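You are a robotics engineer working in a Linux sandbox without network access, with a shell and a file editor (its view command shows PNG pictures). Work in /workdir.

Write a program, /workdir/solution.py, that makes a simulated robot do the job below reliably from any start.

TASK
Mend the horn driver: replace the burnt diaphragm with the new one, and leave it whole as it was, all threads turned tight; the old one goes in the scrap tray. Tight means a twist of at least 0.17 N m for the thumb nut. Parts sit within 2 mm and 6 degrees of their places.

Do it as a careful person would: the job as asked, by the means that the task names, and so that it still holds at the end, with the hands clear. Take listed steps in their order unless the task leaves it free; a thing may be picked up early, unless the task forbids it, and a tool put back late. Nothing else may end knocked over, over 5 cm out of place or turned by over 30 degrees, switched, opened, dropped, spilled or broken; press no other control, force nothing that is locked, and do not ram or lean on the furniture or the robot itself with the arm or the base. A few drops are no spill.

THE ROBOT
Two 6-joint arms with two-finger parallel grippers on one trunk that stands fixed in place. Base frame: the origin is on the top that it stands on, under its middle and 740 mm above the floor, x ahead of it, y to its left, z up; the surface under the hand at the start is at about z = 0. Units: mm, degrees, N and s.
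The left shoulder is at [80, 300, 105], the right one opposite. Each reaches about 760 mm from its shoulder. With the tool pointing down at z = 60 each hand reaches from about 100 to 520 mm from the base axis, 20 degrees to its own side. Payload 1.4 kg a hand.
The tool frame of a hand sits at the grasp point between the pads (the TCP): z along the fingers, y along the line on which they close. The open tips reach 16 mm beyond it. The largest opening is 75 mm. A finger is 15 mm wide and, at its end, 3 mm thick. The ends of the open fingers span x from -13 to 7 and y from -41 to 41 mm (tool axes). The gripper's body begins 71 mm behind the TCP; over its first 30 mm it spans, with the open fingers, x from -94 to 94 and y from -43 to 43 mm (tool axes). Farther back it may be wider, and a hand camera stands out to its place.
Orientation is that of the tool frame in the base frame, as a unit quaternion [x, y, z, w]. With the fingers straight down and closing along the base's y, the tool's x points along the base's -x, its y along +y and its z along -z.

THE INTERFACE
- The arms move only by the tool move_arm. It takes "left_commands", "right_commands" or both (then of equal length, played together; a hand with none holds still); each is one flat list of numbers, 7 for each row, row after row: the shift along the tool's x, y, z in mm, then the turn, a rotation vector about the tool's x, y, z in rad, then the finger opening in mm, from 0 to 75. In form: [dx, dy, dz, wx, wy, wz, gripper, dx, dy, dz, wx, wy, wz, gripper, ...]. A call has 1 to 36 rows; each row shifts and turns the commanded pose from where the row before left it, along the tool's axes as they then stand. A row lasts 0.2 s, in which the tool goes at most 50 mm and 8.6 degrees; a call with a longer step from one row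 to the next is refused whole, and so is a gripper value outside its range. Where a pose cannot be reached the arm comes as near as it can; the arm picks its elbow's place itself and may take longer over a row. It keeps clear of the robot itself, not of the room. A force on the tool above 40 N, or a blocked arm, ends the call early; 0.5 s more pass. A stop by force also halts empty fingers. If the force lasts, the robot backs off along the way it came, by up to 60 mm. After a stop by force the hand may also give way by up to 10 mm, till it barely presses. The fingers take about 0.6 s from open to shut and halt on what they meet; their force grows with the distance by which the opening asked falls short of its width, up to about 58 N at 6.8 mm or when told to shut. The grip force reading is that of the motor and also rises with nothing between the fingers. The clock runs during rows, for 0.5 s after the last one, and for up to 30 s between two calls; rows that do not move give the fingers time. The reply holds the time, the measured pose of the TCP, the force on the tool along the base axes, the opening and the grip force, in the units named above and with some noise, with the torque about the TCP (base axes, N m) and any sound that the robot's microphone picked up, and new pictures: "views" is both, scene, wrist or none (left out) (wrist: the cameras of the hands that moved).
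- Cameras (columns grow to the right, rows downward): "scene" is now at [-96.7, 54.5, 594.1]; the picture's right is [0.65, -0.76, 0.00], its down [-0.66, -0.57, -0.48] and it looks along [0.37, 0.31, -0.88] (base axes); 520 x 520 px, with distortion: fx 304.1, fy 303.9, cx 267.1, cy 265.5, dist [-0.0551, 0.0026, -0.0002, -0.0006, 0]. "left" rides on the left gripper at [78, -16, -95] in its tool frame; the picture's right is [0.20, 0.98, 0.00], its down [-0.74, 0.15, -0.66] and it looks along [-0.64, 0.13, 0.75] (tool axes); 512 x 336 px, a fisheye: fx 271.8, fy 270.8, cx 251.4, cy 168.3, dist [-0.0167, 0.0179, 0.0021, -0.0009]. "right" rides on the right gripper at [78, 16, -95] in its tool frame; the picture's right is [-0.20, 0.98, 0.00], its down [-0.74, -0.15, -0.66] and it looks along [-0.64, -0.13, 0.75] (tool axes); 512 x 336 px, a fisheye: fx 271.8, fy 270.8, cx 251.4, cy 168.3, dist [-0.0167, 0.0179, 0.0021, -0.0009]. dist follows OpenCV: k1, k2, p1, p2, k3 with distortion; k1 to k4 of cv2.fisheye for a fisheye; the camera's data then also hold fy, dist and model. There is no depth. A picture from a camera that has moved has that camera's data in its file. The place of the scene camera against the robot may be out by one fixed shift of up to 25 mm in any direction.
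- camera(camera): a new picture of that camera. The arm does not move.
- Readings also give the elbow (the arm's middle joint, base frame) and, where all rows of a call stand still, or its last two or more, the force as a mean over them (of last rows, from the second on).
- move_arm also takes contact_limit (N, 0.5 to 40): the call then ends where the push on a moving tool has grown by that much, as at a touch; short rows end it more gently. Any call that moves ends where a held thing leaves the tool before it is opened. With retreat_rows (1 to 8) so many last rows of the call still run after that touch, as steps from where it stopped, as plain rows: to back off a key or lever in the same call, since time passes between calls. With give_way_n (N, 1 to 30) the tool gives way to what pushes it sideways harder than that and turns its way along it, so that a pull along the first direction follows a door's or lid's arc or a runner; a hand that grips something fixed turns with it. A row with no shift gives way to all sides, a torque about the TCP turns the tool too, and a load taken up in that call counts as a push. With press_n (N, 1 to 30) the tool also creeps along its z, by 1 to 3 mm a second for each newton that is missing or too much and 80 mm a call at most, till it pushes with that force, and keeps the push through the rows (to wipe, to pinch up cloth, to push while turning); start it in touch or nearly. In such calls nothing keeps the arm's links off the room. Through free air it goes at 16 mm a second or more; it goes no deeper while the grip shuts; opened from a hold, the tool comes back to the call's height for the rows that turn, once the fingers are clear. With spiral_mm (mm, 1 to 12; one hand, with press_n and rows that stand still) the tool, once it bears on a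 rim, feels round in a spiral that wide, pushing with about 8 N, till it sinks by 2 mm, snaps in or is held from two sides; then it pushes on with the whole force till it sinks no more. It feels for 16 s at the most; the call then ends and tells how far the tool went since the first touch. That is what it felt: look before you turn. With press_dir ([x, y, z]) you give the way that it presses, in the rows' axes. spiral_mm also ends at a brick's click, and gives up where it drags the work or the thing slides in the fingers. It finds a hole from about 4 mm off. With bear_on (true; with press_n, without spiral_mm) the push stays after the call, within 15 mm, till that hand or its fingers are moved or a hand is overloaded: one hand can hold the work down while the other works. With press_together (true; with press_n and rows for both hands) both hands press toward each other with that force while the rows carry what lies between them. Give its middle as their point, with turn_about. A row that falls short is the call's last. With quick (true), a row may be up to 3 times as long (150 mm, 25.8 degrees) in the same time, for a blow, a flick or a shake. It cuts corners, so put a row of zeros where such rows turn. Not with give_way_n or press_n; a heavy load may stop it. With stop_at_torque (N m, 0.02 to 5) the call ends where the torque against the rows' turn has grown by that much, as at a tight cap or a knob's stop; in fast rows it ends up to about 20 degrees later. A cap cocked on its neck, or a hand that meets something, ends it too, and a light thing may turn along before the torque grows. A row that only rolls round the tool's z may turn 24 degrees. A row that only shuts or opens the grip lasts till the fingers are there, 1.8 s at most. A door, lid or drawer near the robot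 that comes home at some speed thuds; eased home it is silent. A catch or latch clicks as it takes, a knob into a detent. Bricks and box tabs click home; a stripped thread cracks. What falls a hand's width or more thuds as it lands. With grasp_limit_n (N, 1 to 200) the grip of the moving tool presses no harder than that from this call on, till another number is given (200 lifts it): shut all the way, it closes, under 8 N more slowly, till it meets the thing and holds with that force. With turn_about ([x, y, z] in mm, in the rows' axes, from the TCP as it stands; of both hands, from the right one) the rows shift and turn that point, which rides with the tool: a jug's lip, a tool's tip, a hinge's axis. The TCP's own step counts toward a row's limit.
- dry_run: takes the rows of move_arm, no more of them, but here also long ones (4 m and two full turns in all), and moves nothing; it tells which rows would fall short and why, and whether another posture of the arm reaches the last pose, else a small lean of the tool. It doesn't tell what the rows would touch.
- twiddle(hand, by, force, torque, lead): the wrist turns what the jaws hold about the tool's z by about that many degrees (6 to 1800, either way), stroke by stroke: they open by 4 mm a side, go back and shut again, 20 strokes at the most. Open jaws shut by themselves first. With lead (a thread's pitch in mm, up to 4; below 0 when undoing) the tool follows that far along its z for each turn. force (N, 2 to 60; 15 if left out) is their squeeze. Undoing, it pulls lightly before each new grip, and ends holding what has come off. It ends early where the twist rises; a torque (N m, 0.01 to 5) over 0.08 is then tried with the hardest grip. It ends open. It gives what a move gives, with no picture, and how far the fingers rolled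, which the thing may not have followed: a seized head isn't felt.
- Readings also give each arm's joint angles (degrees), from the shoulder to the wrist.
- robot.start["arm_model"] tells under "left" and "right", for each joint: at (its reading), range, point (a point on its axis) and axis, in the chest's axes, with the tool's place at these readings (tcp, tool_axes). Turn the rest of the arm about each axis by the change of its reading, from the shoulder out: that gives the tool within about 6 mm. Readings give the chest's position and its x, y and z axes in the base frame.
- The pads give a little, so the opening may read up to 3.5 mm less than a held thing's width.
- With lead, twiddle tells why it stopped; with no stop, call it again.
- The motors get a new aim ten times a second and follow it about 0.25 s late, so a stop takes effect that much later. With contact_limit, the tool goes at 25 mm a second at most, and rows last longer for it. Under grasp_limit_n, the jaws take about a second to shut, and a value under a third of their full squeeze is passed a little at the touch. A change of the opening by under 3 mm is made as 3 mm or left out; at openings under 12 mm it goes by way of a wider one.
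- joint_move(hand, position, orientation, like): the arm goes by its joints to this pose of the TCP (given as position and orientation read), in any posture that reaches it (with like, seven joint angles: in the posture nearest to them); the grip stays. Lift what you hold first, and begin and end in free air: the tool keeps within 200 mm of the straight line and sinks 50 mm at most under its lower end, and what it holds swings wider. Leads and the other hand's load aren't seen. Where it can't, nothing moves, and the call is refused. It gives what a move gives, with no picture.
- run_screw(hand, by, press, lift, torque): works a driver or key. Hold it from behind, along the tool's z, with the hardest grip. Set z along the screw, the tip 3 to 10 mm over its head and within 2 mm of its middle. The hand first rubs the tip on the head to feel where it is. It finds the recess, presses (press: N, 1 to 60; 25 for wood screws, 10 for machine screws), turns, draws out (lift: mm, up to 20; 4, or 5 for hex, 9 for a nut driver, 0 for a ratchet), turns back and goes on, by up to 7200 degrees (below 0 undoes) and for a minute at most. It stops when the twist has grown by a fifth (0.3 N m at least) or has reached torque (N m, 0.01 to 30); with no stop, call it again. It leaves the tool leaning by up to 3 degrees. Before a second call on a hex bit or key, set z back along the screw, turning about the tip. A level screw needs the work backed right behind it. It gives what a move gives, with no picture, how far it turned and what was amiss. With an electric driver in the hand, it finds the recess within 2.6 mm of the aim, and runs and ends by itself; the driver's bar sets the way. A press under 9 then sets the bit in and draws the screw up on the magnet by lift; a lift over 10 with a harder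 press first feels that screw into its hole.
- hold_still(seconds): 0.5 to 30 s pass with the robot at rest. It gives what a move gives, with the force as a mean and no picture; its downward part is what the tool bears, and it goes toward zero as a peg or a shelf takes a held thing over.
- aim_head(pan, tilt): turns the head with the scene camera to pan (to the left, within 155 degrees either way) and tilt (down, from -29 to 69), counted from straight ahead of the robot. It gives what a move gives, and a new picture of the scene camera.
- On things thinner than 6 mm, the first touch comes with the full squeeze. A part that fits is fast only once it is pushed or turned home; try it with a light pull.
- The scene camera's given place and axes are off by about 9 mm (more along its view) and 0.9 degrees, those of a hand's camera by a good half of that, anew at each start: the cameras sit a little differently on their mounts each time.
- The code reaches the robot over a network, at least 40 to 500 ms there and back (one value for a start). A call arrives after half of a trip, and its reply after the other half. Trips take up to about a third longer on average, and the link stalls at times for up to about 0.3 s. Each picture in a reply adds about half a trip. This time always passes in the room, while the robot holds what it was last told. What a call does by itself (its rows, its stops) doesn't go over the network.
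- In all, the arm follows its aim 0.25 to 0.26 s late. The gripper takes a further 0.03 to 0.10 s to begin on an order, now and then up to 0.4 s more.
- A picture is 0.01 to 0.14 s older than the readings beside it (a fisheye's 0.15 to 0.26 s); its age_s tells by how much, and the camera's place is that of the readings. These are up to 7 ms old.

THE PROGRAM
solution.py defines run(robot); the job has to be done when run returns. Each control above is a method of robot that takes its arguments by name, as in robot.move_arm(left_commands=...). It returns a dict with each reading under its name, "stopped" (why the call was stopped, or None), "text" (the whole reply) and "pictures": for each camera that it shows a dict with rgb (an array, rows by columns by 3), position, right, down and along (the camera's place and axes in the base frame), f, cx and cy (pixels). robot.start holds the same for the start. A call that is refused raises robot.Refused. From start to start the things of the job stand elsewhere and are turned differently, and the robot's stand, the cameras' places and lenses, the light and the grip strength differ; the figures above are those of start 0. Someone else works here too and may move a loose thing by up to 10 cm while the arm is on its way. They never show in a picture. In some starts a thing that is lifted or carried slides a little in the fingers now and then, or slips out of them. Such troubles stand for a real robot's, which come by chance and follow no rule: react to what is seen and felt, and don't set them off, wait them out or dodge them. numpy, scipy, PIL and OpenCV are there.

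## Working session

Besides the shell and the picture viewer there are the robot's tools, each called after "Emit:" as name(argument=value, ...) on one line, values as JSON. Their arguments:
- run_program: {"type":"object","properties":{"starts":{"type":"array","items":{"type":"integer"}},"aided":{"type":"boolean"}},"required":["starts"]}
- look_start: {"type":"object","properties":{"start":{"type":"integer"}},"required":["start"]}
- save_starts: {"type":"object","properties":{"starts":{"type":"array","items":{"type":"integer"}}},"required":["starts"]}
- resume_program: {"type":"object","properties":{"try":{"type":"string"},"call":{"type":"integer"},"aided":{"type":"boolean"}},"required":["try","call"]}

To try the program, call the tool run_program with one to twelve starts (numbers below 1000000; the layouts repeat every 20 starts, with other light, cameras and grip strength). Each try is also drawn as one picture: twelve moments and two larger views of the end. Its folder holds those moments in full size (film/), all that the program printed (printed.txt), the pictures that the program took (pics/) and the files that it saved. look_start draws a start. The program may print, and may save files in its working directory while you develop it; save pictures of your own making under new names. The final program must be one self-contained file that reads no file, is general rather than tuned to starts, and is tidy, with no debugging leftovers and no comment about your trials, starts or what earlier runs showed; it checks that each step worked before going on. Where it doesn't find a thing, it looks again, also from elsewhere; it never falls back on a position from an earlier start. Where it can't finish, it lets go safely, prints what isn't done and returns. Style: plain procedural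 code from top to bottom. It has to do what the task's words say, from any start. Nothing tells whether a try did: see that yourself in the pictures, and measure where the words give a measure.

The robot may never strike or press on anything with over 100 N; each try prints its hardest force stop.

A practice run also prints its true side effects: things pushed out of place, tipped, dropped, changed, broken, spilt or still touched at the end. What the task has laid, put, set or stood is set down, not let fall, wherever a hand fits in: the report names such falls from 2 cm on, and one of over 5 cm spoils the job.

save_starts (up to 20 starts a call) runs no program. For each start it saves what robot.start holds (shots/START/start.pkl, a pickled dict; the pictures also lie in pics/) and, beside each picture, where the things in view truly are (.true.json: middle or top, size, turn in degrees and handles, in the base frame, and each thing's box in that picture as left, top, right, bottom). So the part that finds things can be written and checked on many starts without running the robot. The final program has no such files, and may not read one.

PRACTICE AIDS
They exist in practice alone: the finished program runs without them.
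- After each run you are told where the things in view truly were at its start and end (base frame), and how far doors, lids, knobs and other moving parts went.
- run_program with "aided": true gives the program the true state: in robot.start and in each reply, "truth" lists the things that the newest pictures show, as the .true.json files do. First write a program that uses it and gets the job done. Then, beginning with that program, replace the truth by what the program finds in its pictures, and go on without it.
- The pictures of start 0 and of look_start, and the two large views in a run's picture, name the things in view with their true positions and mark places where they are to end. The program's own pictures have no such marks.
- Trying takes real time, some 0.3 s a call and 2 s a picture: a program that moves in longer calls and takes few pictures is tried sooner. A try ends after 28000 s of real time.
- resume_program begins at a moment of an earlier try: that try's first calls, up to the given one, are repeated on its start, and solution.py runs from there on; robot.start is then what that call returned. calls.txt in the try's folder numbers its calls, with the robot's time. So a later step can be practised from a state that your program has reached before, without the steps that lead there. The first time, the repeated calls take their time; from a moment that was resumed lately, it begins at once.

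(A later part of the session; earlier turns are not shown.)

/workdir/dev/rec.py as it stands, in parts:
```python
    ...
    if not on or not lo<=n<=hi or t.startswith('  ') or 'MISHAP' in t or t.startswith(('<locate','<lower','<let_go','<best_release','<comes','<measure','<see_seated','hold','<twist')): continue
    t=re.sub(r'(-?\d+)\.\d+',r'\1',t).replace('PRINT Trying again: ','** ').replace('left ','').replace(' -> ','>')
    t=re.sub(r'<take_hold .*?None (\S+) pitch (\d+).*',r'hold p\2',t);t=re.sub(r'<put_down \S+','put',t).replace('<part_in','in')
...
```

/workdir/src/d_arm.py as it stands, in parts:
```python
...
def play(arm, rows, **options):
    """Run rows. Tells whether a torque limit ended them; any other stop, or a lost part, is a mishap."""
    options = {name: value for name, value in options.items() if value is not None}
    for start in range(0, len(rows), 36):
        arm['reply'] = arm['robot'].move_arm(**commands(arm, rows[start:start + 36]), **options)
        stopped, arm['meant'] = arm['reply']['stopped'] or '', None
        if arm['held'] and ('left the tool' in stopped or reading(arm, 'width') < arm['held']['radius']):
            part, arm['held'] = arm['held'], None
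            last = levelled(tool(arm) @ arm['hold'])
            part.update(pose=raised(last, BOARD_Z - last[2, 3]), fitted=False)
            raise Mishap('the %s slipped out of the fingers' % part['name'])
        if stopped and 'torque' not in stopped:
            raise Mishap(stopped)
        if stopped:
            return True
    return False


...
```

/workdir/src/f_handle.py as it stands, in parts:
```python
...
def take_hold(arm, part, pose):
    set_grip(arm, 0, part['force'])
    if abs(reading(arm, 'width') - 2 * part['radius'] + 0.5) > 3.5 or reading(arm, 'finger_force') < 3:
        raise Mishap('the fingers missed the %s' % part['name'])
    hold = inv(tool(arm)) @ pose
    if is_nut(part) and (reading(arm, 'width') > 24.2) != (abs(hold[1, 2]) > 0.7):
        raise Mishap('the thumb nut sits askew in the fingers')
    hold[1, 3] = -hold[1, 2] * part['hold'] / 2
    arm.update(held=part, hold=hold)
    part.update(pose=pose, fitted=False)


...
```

Emit:
run_program(starts=[1020,1021,1022,1023,1024,1025,1026,1027,1028,1029], aided=true)

```text
start 1020: the program ran to its end; ended at 1196 s after 781 calls; force stops 0; side effects: none; picture: runs/024_start1020/film.png
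truly, at the start (base frame, mm): new diaphragm middle [170.0, 98.0, 18.0], turned 153.0 degrees; driver back cap middle [271.0, 305.0, 80.0], turned -90.0 degrees; thumb nut middle [229.0, 305.0, 86.0], turned -90.0 degrees; thumb nut middle [313.0, 257.0, 86.0], turned -90.0 degrees; thumb nut middle [313.0, 353.0, 86.0], turned -90.0 degrees; scrap tray inside top [255.0, 460.0, 20.0], turned -90.0 degrees; yellow patch lead middle [370.0, -300.0, 3.0]; horn driver magnet middle [285.0, 305.0, 49.0], turned -90.0 degrees; yellow patch plug middle [413.0, -194.0, 7.0], turned 0.0 degrees; driver board middle [315.0, 210.0, 12.0], turned -90.0 degrees; yellow patch plug middle [327.0, -194.0, 7.0], turned 0.0 degrees; blue patch plug middle [288.0, -194.0, 7.0], turned 0.0 degrees; blue patch lead middle [245.0, -300.0, 3.0]; scrap tray middle [255.0, 460.0, 29.0], turned -90.0 degrees; blue patch plug middle [202.0, -194.0, 7.0], turned 0.0 degrees; driver leaflet middle [587.0, 500.0, 133.0], turned -87.0 degrees
truly, at the end (base frame, mm): driver back cap middle [271.0, 305.0, 79.0], turned -91.0 degrees; thumb nut middle [229.0, 305.0, 86.0], turned 31.0 degrees; thumb nut middle [313.0, 256.0, 86.0], turned 31.0 degrees; thumb nut middle [313.0, 353.0, 86.0], turned 100.0 degrees; burnt diaphragm middle [256.0, 457.0, 31.0], turned -89.0 degrees; scrap tray inside top [255.0, 460.0, 20.0], turned -90.0 degrees; yellow patch lead middle [370.0, -300.0, 3.0]; horn driver magnet middle [285.0, 305.0, 49.0], turned -90.0 degrees; yellow patch plug middle [413.0, -194.0, 7.0], turned 0.0 degrees; yellow patch plug middle [327.0, -194.0, 7.0], turned 0.0 degrees; driver board middle [315.0, 210.0, 12.0], turned -90.0 degrees; blue patch plug middle [288.0, -194.0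, 7.0], turned 0.0 degrees; blue patch lead middle [245.0, -300.0, 3.0]; blue patch plug middle [202.0, -194.0, 7.0], turned 0.0 degrees; scrap tray middle [255.0, 460.0, 29.0], turned -90.0 degrees; driver leaflet middle [587.0, 500.0, 133.0], turned -87.0 degrees
The horn driver is mended.

start 1021: the program ran to its end; ended at 1349 s after 939 calls; force stops 0; side effects: none; picture: runs/024_start1021/film.png
truly, at the start (base frame, mm): new diaphragm middle [193.0, -156.0, 27.0], turned -21.0 degrees; driver back cap middle [271.0, 105.0, 80.0], turned -90.0 degrees; thumb nut middle [229.0, 105.0, 86.0], turned -90.0 degrees; thumb nut middle [313.0, 57.0, 86.0], turned -90.0 degrees; thumb nut middle [313.0, 153.0, 86.0], turned -90.0 degrees; scrap tray inside top [255.0, 260.0, 20.0], turned -90.0 degrees; yellow patch plug middle [413.0, -394.0, 7.0], turned 0.0 degrees; green patch plug middle [413.0, 414.0, 7.0], turned 180.0 degrees; yellow patch plug middle [327.0, -394.0, 7.0], turned 0.0 degrees; scrap tray middle [255.0, 260.0, 29.0], turned -90.0 degrees; driver leaflet middle [584.0, 318.0, 133.0], turned -88.0 degrees; green patch plug middle [327.0, 414.0, 7.0], turned -180.0 degrees; blue patch plug middle [288.0, -394.0, 7.0], turned 0.0 degrees; red patch plug middle [288.0, 414.0, 7.0], turned 180.0 degrees; horn driver magnet middle [285.0, 105.0, 49.0], turned -90.0 degrees; yellow patch lead middle [370.0, -500.0, 3.0]
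truly, at the end (base frame, mm): driver back cap middle [271.0, 106.0, 79.0], turned -90.0 degrees; thumb nut middle [229.0, 105.0, 86.0], turned -68.0 degrees; thumb nut middle [313.0, 56.0, 86.0], turned -52.0 degrees; thumb nut middle [313.0, 153.0, 86.0], turned 179.0 degrees; burnt diaphragm middle [257.0, 258.0, 31.0], turned -45.0 degrees; scrap tray inside top [255.0, 260.0, 20.0], turned -90.0 degrees; yellow patch plug middle [413.0, -394.0, 7.0], turned 0.0 degrees; yellow patch plug middle [327.0, -394.0, 7.0], turned 0.0 degrees; scrap tray middle [255.0, 260.0, 29.0], turned -90.0 degrees; green patch plug middle [413.0, 414.0, 7.0], turned 180.0 degrees; blue patch plug middle [288.0, -394.0, 7.0], turned 0.0 degrees; green patch plug middle [327.0, 414.0, 7.0], turned -180.0 degrees; red patch plug middle [288.0, 414.0, 7.0], turned 180.0 degrees; horn driver magnet middle [285.0, 105.0, 49.0], turned -90.0 degrees; driver leaflet middle [637.0, 322.0, 133.0], turned -87.0 degrees; yellow patch lead middle [370.0, -500.0, 3.0]
The horn driver is mended.

start 1022: the program ran to its end; ended at 1121 s after 757 calls; force stops 0; side effects: none; picture: runs/024_start1022/film.png
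truly, at the start (base frame, mm): new diaphragm middle [290.0, -211.0, 27.0], turned 120.0 degrees; driver back cap middle [271.0, 105.0, 80.0], turned -90.0 degrees; thumb nut middle [229.0, 105.0, 86.0], turned -90.0 degrees; thumb nut middle [313.0, 57.0, 86.0], turned -90.0 degrees; thumb nut middle [313.0, 153.0, 86.0], turned -90.0 degrees; scrap tray inside top [255.0, 260.0, 20.0], turned -90.0 degrees; yellow patch plug middle [413.0, -394.0, 7.0], turned 0.0 degrees; green patch plug middle [413.0, 414.0, 7.0], turned 180.0 degrees; scrap tray middle [255.0, 260.0, 29.0], turned -90.0 degrees; yellow patch plug middle [327.0, -394.0, 7.0], turned 0.0 degrees; driver leaflet middle [571.0, 351.0, 133.0], turned -89.0 degrees; green patch plug middle [327.0, 414.0, 7.0], turned -180.0 degrees; blue patch plug middle [288.0, -394.0, 7.0], turned 0.0 degrees; red patch plug middle [288.0, 414.0, 7.0], turned 180.0 degrees; horn driver magnet middle [285.0, 105.0, 49.0], turned -90.0 degrees; yellow patch lead middle [370.0, -500.0, 3.0]
truly, at the end (base frame, mm): driver back cap middle [272.0, 106.0, 79.0], turned -90.0 degrees; thumb nut middle [229.0, 105.0, 86.0], turned 33.0 degrees; thumb nut middle [313.0, 57.0, 86.0], turned 29.0 degrees; thumb nut middle [313.0, 154.0, 86.0], turned 53.0 degrees; burnt diaphragm middle [257.0, 261.0, 31.0], turned -45.0 degrees; scrap tray inside top [255.0, 260.0, 20.0], turned -90.0 degrees; yellow patch plug middle [413.0, -394.0, 7.0], turned 0.0 degrees; driver leaflet middle [571.0, 351.0, 133.0], turned -89.0 degrees; green patch plug middle [413.0, 414.0, 7.0], turned 180.0 degrees; yellow patch plug middle [327.0, -394.0, 7.0], turned 0.0 degrees; scrap tray middle [255.0, 260.0, 29.0], turned -90.0 degrees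; green patch plug middle [327.0, 414.0, 7.0], turned -180.0 degrees; blue patch plug middle [288.0, -394.0, 7.0], turned 0.0 degrees; red patch plug middle [288.0, 414.0, 7.0], turned 180.0 degrees; horn driver magnet middle [285.0, 105.0, 49.0], turned -90.0 degrees; yellow patch lead middle [370.0, -500.0, 3.0]
The horn driver is mended.

start 1023: the program ran to its end; ended at 1348 s after 862 calls; force stops 0; side effects: none; picture: runs/024_start1023/film.png
truly, at the start (base frame, mm): new diaphragm middle [288.0, -214.0, 27.0], turned -30.0 degrees; driver back cap middle [271.0, 105.0, 80.0], turned -90.0 degrees; thumb nut middle [229.0, 105.0, 86.0], turned -90.0 degrees; thumb nut middle [313.0, 57.0, 86.0], turned -90.0 degrees; thumb nut middle [313.0, 153.0, 86.0], turned -90.0 degrees; scrap tray inside top [255.0, 260.0, 20.0], turned -90.0 degrees; yellow patch plug middle [413.0, -394.0, 7.0], turned 0.0 degrees; green patch plug middle [413.0, 414.0, 7.0], turned 180.0 degrees; yellow patch plug middle [327.0, -394.0, 7.0], turned 0.0 degrees; scrap tray middle [255.0, 260.0, 29.0], turned -90.0 degrees; green patch plug middle [327.0, 414.0, 7.0], turned -180.0 degrees; driver leaflet middle [585.0, 263.0, 133.0], turned -85.0 degrees; blue patch plug middle [288.0, -394.0, 7.0], turned 0.0 degrees; red patch plug middle [288.0, 414.0, 7.0], turned 180.0 degrees; horn driver magnet middle [285.0, 105.0, 49.0], turned -90.0 degrees; yellow patch lead middle [370.0, -500.0, 3.0]
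truly, at the end (base frame, mm): driver back cap middle [272.0, 104.0, 79.0], turned -90.0 degrees; thumb nut middle [229.0, 105.0, 86.0], turned 42.0 degrees; thumb nut middle [313.0, 56.0, 86.0], turned 21.0 degrees; thumb nut middle [313.0, 153.0, 86.0], turned -150.0 degrees; burnt diaphragm middle [259.0, 263.0, 31.0], turned -21.0 degrees; scrap tray inside top [255.0, 260.0, 20.0], turned -90.0 degrees; yellow patch plug middle [413.0, -394.0, 7.0], turned 0.0 degrees; yellow patch plug middle [327.0, -394.0, 7.0], turned 0.0 degrees; scrap tray middle [255.0, 260.0, 29.0], turned -90.0 degrees; green patch plug middle [413.0, 414.0, 7.0], turned 180.0 degrees; green patch plug middle [327.0, 414.0, 7.0], turned -180.0 degrees; blue patch plug middle [288.0, -394.0, 7.0], turned 0.0 degrees; driver leaflet middle [605.0, 264.0, 133.0], turned -86.0 degrees; red patch plug middle [288.0, 414.0, 7.0], turned 180.0 degrees; horn driver magnet middle [285.0, 105.0, 49.0], turned -90.0 degrees; yellow patch lead middle [370.0, -500.0, 3.0]
The horn driver is mended.

start 1024: the program ran to its end; ended at 814 s after 514 calls; force stops 0; side effects: hd burnt was dropped, not set down; picture: runs/024_start1024/film.png
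truly, at the start (base frame, mm): new diaphragm middle [287.0, 85.0, 27.0], turned -7.0 degrees; driver back cap middle [271.0, 305.0, 80.0], turned -90.0 degrees; thumb nut middle [229.0, 305.0, 86.0], turned -90.0 degrees; thumb nut middle [313.0, 257.0, 86.0], turned -90.0 degrees; thumb nut middle [313.0, 353.0, 86.0], turned -90.0 degrees; scrap tray inside top [255.0, 460.0, 20.0], turned -90.0 degrees; yellow patch lead middle [370.0, -300.0, 3.0]; horn driver magnet middle [285.0, 305.0, 49.0], turned -90.0 degrees; yellow patch plug middle [413.0, -194.0, 7.0], turned 0.0 degrees; driver board middle [315.0, 210.0, 12.0], turned -90.0 degrees; yellow patch plug middle [327.0, -194.0, 7.0], turned 0.0 degrees; blue patch plug middle [288.0, -194.0, 7.0], turned 0.0 degrees; blue patch lead middle [245.0, -300.0, 3.0]; driver leaflet middle [579.0, 446.0, 133.0], turned -90.0 degrees; scrap tray middle [255.0, 460.0, 29.0], turned -90.0 degrees; blue patch plug middle [202.0, -194.0, 7.0], turned 0.0 degrees
truly, at the end (base frame, mm): new diaphragm middle [287.0, 85.0, 27.0], turned -7.0 degrees; driver back cap middle [303.0, 187.0, 28.0], turned 154.0 degrees; thumb nut middle [227.0, 214.0, 29.0], turned -52.0 degrees; thumb nut middle [392.0, 274.0, 29.0], turned -51.0 degrees; thumb nut middle [376.0, 367.0, 29.0], turned -78.0 degrees; burnt diaphragm middle [257.0, 396.0, 36.0], turned 71.0 degrees; scrap tray inside top [255.0, 460.0, 20.0], turned -90.0 degrees; yellow patch lead middle [370.0, -300.0, 3.0]; horn driver magnet middle [285.0, 305.0, 49.0], turned -90.0 degrees; yellow patch plug middle [413.0, -194.0, 7.0], turned 0.0 degrees; yellow patch plug middle [327.0, -194.0, 7.0], turned 0.0 degrees; driver board middle [315.0, 210.0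, 12.0], turned -90.0 degrees; blue patch plug middle [288.0, -194.0, 7.0], turned 0.0 degrees; blue patch lead middle [245.0, -300.0, 3.0]; driver leaflet middle [579.0, 446.0, 133.0], turned -90.0 degrees; scrap tray middle [255.0, 460.0, 29.0], turned -90.0 degrees
Not done: lay the burnt diaphragm in the scrap tra

start 1025: the program ran to its end; ended at 1227 s after 557 calls; force stops 0; side effects: none; picture: runs/024_start1025/film.png
truly, at the start (base frame, mm): new diaphragm middle [202.0, 170.0, 27.0], turned 171.0 degrees; driver back cap middle [271.0, 305.0, 80.0], turned -90.0 degrees; thumb nut middle [229.0, 305.0, 86.0], turned -90.0 degrees; thumb nut middle [313.0, 257.0, 86.0], turned -90.0 degrees; thumb nut middle [313.0, 353.0, 86.0], turned -90.0 degrees; scrap tray inside top [255.0, 460.0, 20.0], turned -90.0 degrees; yellow patch lead middle [370.0, -300.0, 3.0]; horn driver magnet middle [285.0, 305.0, 49.0], turned -90.0 degrees; yellow patch plug middle [413.0, -194.0, 7.0], turned 0.0 degrees; driver board middle [315.0, 210.0, 12.0], turned -90.0 degrees; yellow patch plug middle [327.0, -194.0, 7.0], turned 0.0 degrees; blue patch plug middle [288.0, -194.0, 7.0], turned 0.0 degrees; blue patch lead middle [245.0, -300.0, 3.0]; driver leaflet middle [579.0, 431.0, 133.0], turned -87.0 degrees; scrap tray middle [255.0, 460.0, 29.0], turned -90.0 degrees; blue patch plug middle [202.0, -194.0, 7.0], turned 0.0 degrees
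truly, at the end (base frame, mm): new diaphragm middle [202.0, 170.0, 27.0], turned 171.0 degrees; driver back cap middle [271.0, 305.0, 80.0], turned -90.0 degrees; thumb nut middle [361.0, 385.0, 29.0], turned -69.0 degrees; thumb nut middle [478.0, 188.0, 12.0], turned 77.0 degrees; thumb nut middle [385.0, 342.0, 29.0], turned -25.0 degrees; yellow patch lead middle [370.0, -300.0, 3.0]; horn driver magnet middle [285.0, 305.0, 49.0], turned -90.0 degrees; yellow patch plug middle [413.0, -194.0, 7.0], turned 0.0 degrees; driver board middle [315.0, 210.0, 12.0], turned -90.0 degrees; yellow patch plug middle [327.0, -194.0, 7.0], turned 0.0 degrees; blue patch plug middle [288.0, -194.0, 7.0], turned 0.0 degrees; blue patch lead middle [245.0, -300.0, 3.0]; driver leaflet middle [579.0, 431.0, 133.0], turned -87.0 degrees; blue patch plug middle [202.0, -194.0, 7.0], turned 0.0 degrees
Not done: take off thumb nut 3; take off the back

start 1026: the program ran to its end; ended at 940 s after 524 calls; force stops 0; side effects: hd burnt was dropped, not set down; picture: runs/024_start1026/film.png
truly, at the start (base frame, mm): new diaphragm middle [285.0, -211.0, 27.0], turned 16.0 degrees; driver back cap middle [271.0, 105.0, 80.0], turned -90.0 degrees; thumb nut middle [229.0, 105.0, 86.0], turned -90.0 degrees; thumb nut middle [313.0, 57.0, 86.0], turned -90.0 degrees; thumb nut middle [313.0, 153.0, 86.0], turned -90.0 degrees; scrap tray inside top [255.0, 260.0, 20.0], turned -90.0 degrees; yellow patch plug middle [413.0, -394.0, 7.0], turned 0.0 degrees; green patch plug middle [413.0, 414.0, 7.0], turned 180.0 degrees; yellow patch plug middle [327.0, -394.0, 7.0], turned 0.0 degrees; scrap tray middle [255.0, 260.0, 29.0], turned -90.0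 degrees; driver leaflet middle [580.0, 329.0, 133.0], turned -87.0 degrees; green patch plug middle [327.0, 414.0, 7.0], turned -180.0 degrees; blue patch plug middle [288.0, -394.0, 7.0], turned 0.0 degrees; red patch plug middle [288.0, 414.0, 7.0], turned 180.0 degrees; horn driver magnet middle [285.0, 105.0, 49.0], turned -90.0 degrees; yellow patch lead middle [370.0, -500.0, 3.0]
truly, at the end (base frame, mm): new diaphragm middle [286.0, -18.0, 27.0], turned 34.0 degrees; driver back cap middle [381.0, 175.0, 28.0], turned 29.0 degrees; thumb nut middle [219.0, 27.0, 29.0], turned 141.0 degrees; thumb nut middle [366.0, 27.0, 29.0], turned -50.0 degrees; thumb nut middle [397.0, 82.0, 29.0], turned -160.0 degrees; burnt diaphragm middle [277.0, 195.0, 35.0], turned 100.0 degrees; scrap tray inside top [255.0, 260.0, 20.0], turned -90.0 degrees; yellow patch plug middle [413.0, -394.0, 7.0], turned 0.0 degrees; scrap tray middle [255.0, 260.0, 29.0], turned -90.0 degrees; yellow patch plug middle [327.0, -394.0, 7.0], turned 0.0 degrees; green patch plug middle [413.0, 414.0, 7.0], turned 180.0 degrees; driver leaflet middle [580.0, 329.0, 133.0], turned -87.0 degrees; green patch plug middle [327.0, 414.0, 7.0], turned -180.0 degrees; blue patch plug middle [288.0, -394.0, 7.0], turned 0.0 degrees; red patch plug middle [288.0, 414.0, 7.0], turned 180.0 degrees; horn driver magnet middle [285.0, 105.0, 49.0], turned -90.0 degrees
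Not done: lay the burnt diaphragm in the scrap tra

start 1027: the program ran to its end; ended at 1256 s after 487 calls; force stops 0; side effects: none; picture: runs/024_start1027/film.png
truly, at the start (base frame, mm): new diaphragm middle [304.0, 76.0, 27.0], turned 54.0 degrees; driver back cap middle [271.0, 305.0, 80.0], turned -90.0 degrees; thumb nut middle [229.0, 305.0, 86.0], turned -90.0 degrees; thumb nut middle [313.0, 257.0, 86.0], turned -90.0 degrees; thumb nut middle [313.0, 353.0, 86.0], turned -90.0 degrees; scrap tray inside top [255.0, 460.0, 20.0], turned -90.0 degrees; yellow patch lead middle [370.0, -300.0, 3.0]; horn driver magnet middle [285.0, 305.0, 49.0], turned -90.0 degrees; yellow patch plug middle [413.0, -194.0, 7.0], turned 0.0 degrees; driver board middle [315.0, 210.0, 12.0], turned -90.0 degrees; yellow patch plug middle [327.0, -194.0, 7.0], turned 0.0 degrees; blue patch plug middle [288.0, -194.0, 7.0], turned 0.0 degrees; blue patch lead middle [245.0, -300.0, 3.0]; scrap tray middle [255.0, 460.0, 29.0], turned -90.0 degrees; blue patch plug middle [202.0, -194.0, 7.0], turned 0.0 degrees; driver leaflet middle [584.0, 483.0, 133.0], turned -85.0 degrees
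truly, at the end (base frame, mm): new diaphragm middle [304.0, 76.0, 27.0], turned 54.0 degrees; driver back cap middle [271.0, 305.0, 80.0], turned -90.0 degrees; thumb nut middle [129.0, 319.0, 13.0], turned 127.0 degrees; thumb nut middle [313.0, 257.0, 86.0], turned -90.0 degrees; thumb nut middle [313.0, 354.0, 86.0], turned -90.0 degrees; yellow patch lead middle [370.0, -300.0, 3.0]; horn driver magnet middle [285.0, 305.0, 49.0], turned -90.0 degrees; yellow patch plug middle [413.0, -194.0, 7.0], turned 0.0 degrees; driver board middle [315.0, 210.0, 12.0], turned -90.0 degrees; yellow patch plug middle [327.0, -194.0, 7.0], turned 0.0 degrees; blue patch plug middle [288.0, -194.0, 7.0], turned 0.0 degrees; blue patch lead middle [245.0, -300.0, 3.0]; scrap tray middle [255.0, 460.0, 29.0], turned -90.0 degrees; blue patch plug middle [202.0, -194.0, 7.0], turned 0.0 degrees; driver leaflet middle [584.0, 483.0, 133.0], turned -85.0 degrees; green patch plug middle [413.0, 614.0, 7.0], turned 180.0 degrees
Not done: take off thumb nut 1; take off thumb nut

start 1028: the program ran to its end; ended at 1172 s after 841 calls; force stops 0; side effects: none; picture: runs/024_start1028/film.png
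truly, at the start (base frame, mm): new diaphragm middle [188.0, -216.0, 27.0], turned 76.0 degrees; driver back cap middle [271.0, 105.0, 80.0], turned -90.0 degrees; thumb nut middle [229.0, 105.0, 86.0], turned -90.0 degrees; thumb nut middle [313.0, 57.0, 86.0], turned -90.0 degrees; thumb nut middle [313.0, 153.0, 86.0], turned -90.0 degrees; scrap tray inside top [255.0, 260.0, 20.0], turned -90.0 degrees; yellow patch plug middle [413.0, -394.0, 7.0], turned 0.0 degrees; green patch plug middle [413.0, 414.0, 7.0], turned 180.0 degrees; driver leaflet middle [570.0, 325.0, 133.0], turned -87.0 degrees; yellow patch plug middle [327.0, -394.0, 7.0], turned 0.0 degrees; scrap tray middle [255.0, 260.0, 29.0], turned -90.0 degrees; green patch plug middle [327.0, 414.0, 7.0], turned -180.0 degrees; blue patch plug middle [288.0, -394.0, 7.0], turned 0.0 degrees; red patch plug middle [288.0, 414.0, 7.0], turned 180.0 degrees; horn driver magnet middle [285.0, 105.0, 49.0], turned -90.0 degrees; yellow patch lead middle [370.0, -500.0, 3.0]
truly, at the end (base frame, mm): driver back cap middle [270.0, 106.0, 79.0], turned -90.0 degrees; thumb nut middle [229.0, 105.0, 86.0], turned 137.0 degrees; thumb nut middle [313.0, 56.0, 86.0], turned 74.0 degrees; thumb nut middle [313.0, 153.0, 86.0], turned 53.0 degrees; burnt diaphragm middle [259.0, 258.0, 31.0], turned -46.0 degrees; scrap tray inside top [255.0, 260.0, 20.0], turned -90.0 degrees; driver leaflet middle [570.0, 325.0, 133.0], turned -87.0 degrees; yellow patch plug middle [413.0, -394.0, 7.0], turned 0.0 degrees; yellow patch plug middle [327.0, -394.0, 7.0], turned 0.0 degrees; green patch plug middle [413.0, 414.0, 7.0], turned 180.0 degrees; scrap tray middle [255.0, 260.0, 29.0], turned -90.0 degrees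; green patch plug middle [327.0, 414.0, 7.0], turned -180.0 degrees; blue patch plug middle [288.0, -394.0, 7.0], turned 0.0 degrees; red patch plug middle [288.0, 414.0, 7.0], turned 180.0 degrees; horn driver magnet middle [285.0, 105.0, 49.0], turned -90.0 degrees; yellow patch lead middle [370.0, -500.0, 3.0]
The horn driver is mended.

start 1029: the program ran to its end; ended at 1081 s after 617 calls; force stops 0; side effects: none; picture: runs/024_start1029/film.png
truly, at the start (base frame, mm): new diaphragm middle [266.0, 102.0, 27.0], turned -140.0 degrees; driver back cap middle [271.0, 305.0, 80.0], turned -90.0 degrees; thumb nut middle [229.0, 305.0, 86.0], turned -90.0 degrees; thumb nut middle [313.0, 257.0, 86.0], turned -90.0 degrees; thumb nut middle [313.0, 353.0, 86.0], turned -90.0 degrees; scrap tray inside top [255.0, 460.0, 20.0], turned -90.0 degrees; yellow patch lead middle [370.0, -300.0, 3.0]; horn driver magnet middle [285.0, 305.0, 49.0], turned -90.0 degrees; yellow patch plug middle [413.0, -194.0, 7.0], turned 0.0 degrees; driver board middle [315.0, 210.0, 12.0], turned -90.0 degrees; yellow patch plug middle [327.0, -194.0, 7.0], turned 0.0 degrees; blue patch plug middle [288.0, -194.0, 7.0], turned 0.0 degrees; blue patch lead middle [245.0, -300.0, 3.0]; scrap tray middle [255.0, 460.0, 29.0], turned -90.0 degrees; blue patch plug middle [202.0, -194.0, 7.0], turned 0.0 degrees; driver leaflet middle [577.0, 511.0, 133.0], turned -86.0 degrees
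truly, at the end (base frame, mm): driver back cap middle [271.0, 305.0, 79.0], turned -91.0 degrees; thumb nut middle [229.0, 305.0, 86.0], turned -87.0 degrees; thumb nut middle [313.0, 257.0, 86.0], turned 25.0 degrees; thumb nut middle [313.0, 354.0, 86.0], turned 40.0 degrees; burnt diaphragm middle [258.0, 459.0, 31.0], turned -89.0 degrees; scrap tray inside top [255.0, 460.0, 20.0], turned -90.0 degrees; yellow patch lead middle [370.0, -300.0, 3.0]; horn driver magnet middle [285.0, 305.0, 49.0], turned -90.0 degrees; yellow patch plug middle [413.0, -194.0, 7.0], turned 0.0 degrees; driver board middle [315.0, 210.0, 12.0], turned -90.0 degrees; yellow patch plug middle [327.0, -194.0, 7.0], turned 0.0 degrees; blue patch plug middle [288.0, -194.0, 7.0], turned 0.0 degrees; blue patch lead middle [245.0, -300.0, 3.0]; scrap tray middle [255.0, 460.0, 29.0], turned -90.0 degrees; blue patch plug middle [202.0, -194.0, 7.0], turned 0.0 degrees; driver leaflet middle [577.0, 511.0, 133.0], turned -86.0 degrees
The horn driver is mended.
```

```bash
cd /workdir; cp -r src dev/src_024
for d in runs/024_*; do echo "$(basename $d): $(grep -E 'PRINT Try' $d/log.txt | sed 's/PRINT Trying again: //; s/the thumb nut/nut/; s/ out of the fingers//; s/ diaphragm//; s/stopped in row.*/STOP/' | awk '{n=$1;$1="";if($0!=p)printf "%s%s",n,$0;else printf "+";p=$0}')"; done
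```

```text
024_start1020: [99] nut slipped+[337] the back cap slipped[466] the new is not where it was
024_start1021: [115] nut slipped++[343] STOP+[664] nut slipped
024_start1022: [32] the new slipped[353] the back cap slipped[486] nut slipped
024_start1023: [259] the burnt slipped[321] the new slipped[502] nut slipped[556] STOP++[721] nut slipped
024_start1024: [46] nut slipped+[163] the fingers missed nut[335] the burnt slipped[353] the fingers missed the burnt++++++++
024_start1025: [162] nut slipped[211] nut was not found++++++++
024_start1026: [31] the new slipped[133] nut slipped+[371] the burnt slipped[383] the burnt is not where it was++++[467] the fingers missed the burnt[479] the burnt is not where it was++
024_start1027: [48] nut slipped[96] nut was not found++++++++
024_start1028: [83] nut slipped++++
024_start1029: [151] nut slipped[290] the back cap slipped[412] nut slipped
```

```bash
cd /workdir; wc -l src/*.py; ls; ls tries | tail -30
```

```text
  194 src/a_geom.py
  216 src/b_fit.py
  156 src/c_find.py
  238 src/d_arm.py
  346 src/e_see.py
  312 src/f_handle.py
  164 src/g_nuts.py
   86 src/z_main.py
 1712 total
__pycache__
dev
pics
runs
shots
solution.py
src
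start0ls: cannot access 'tries': No such file or directory
```

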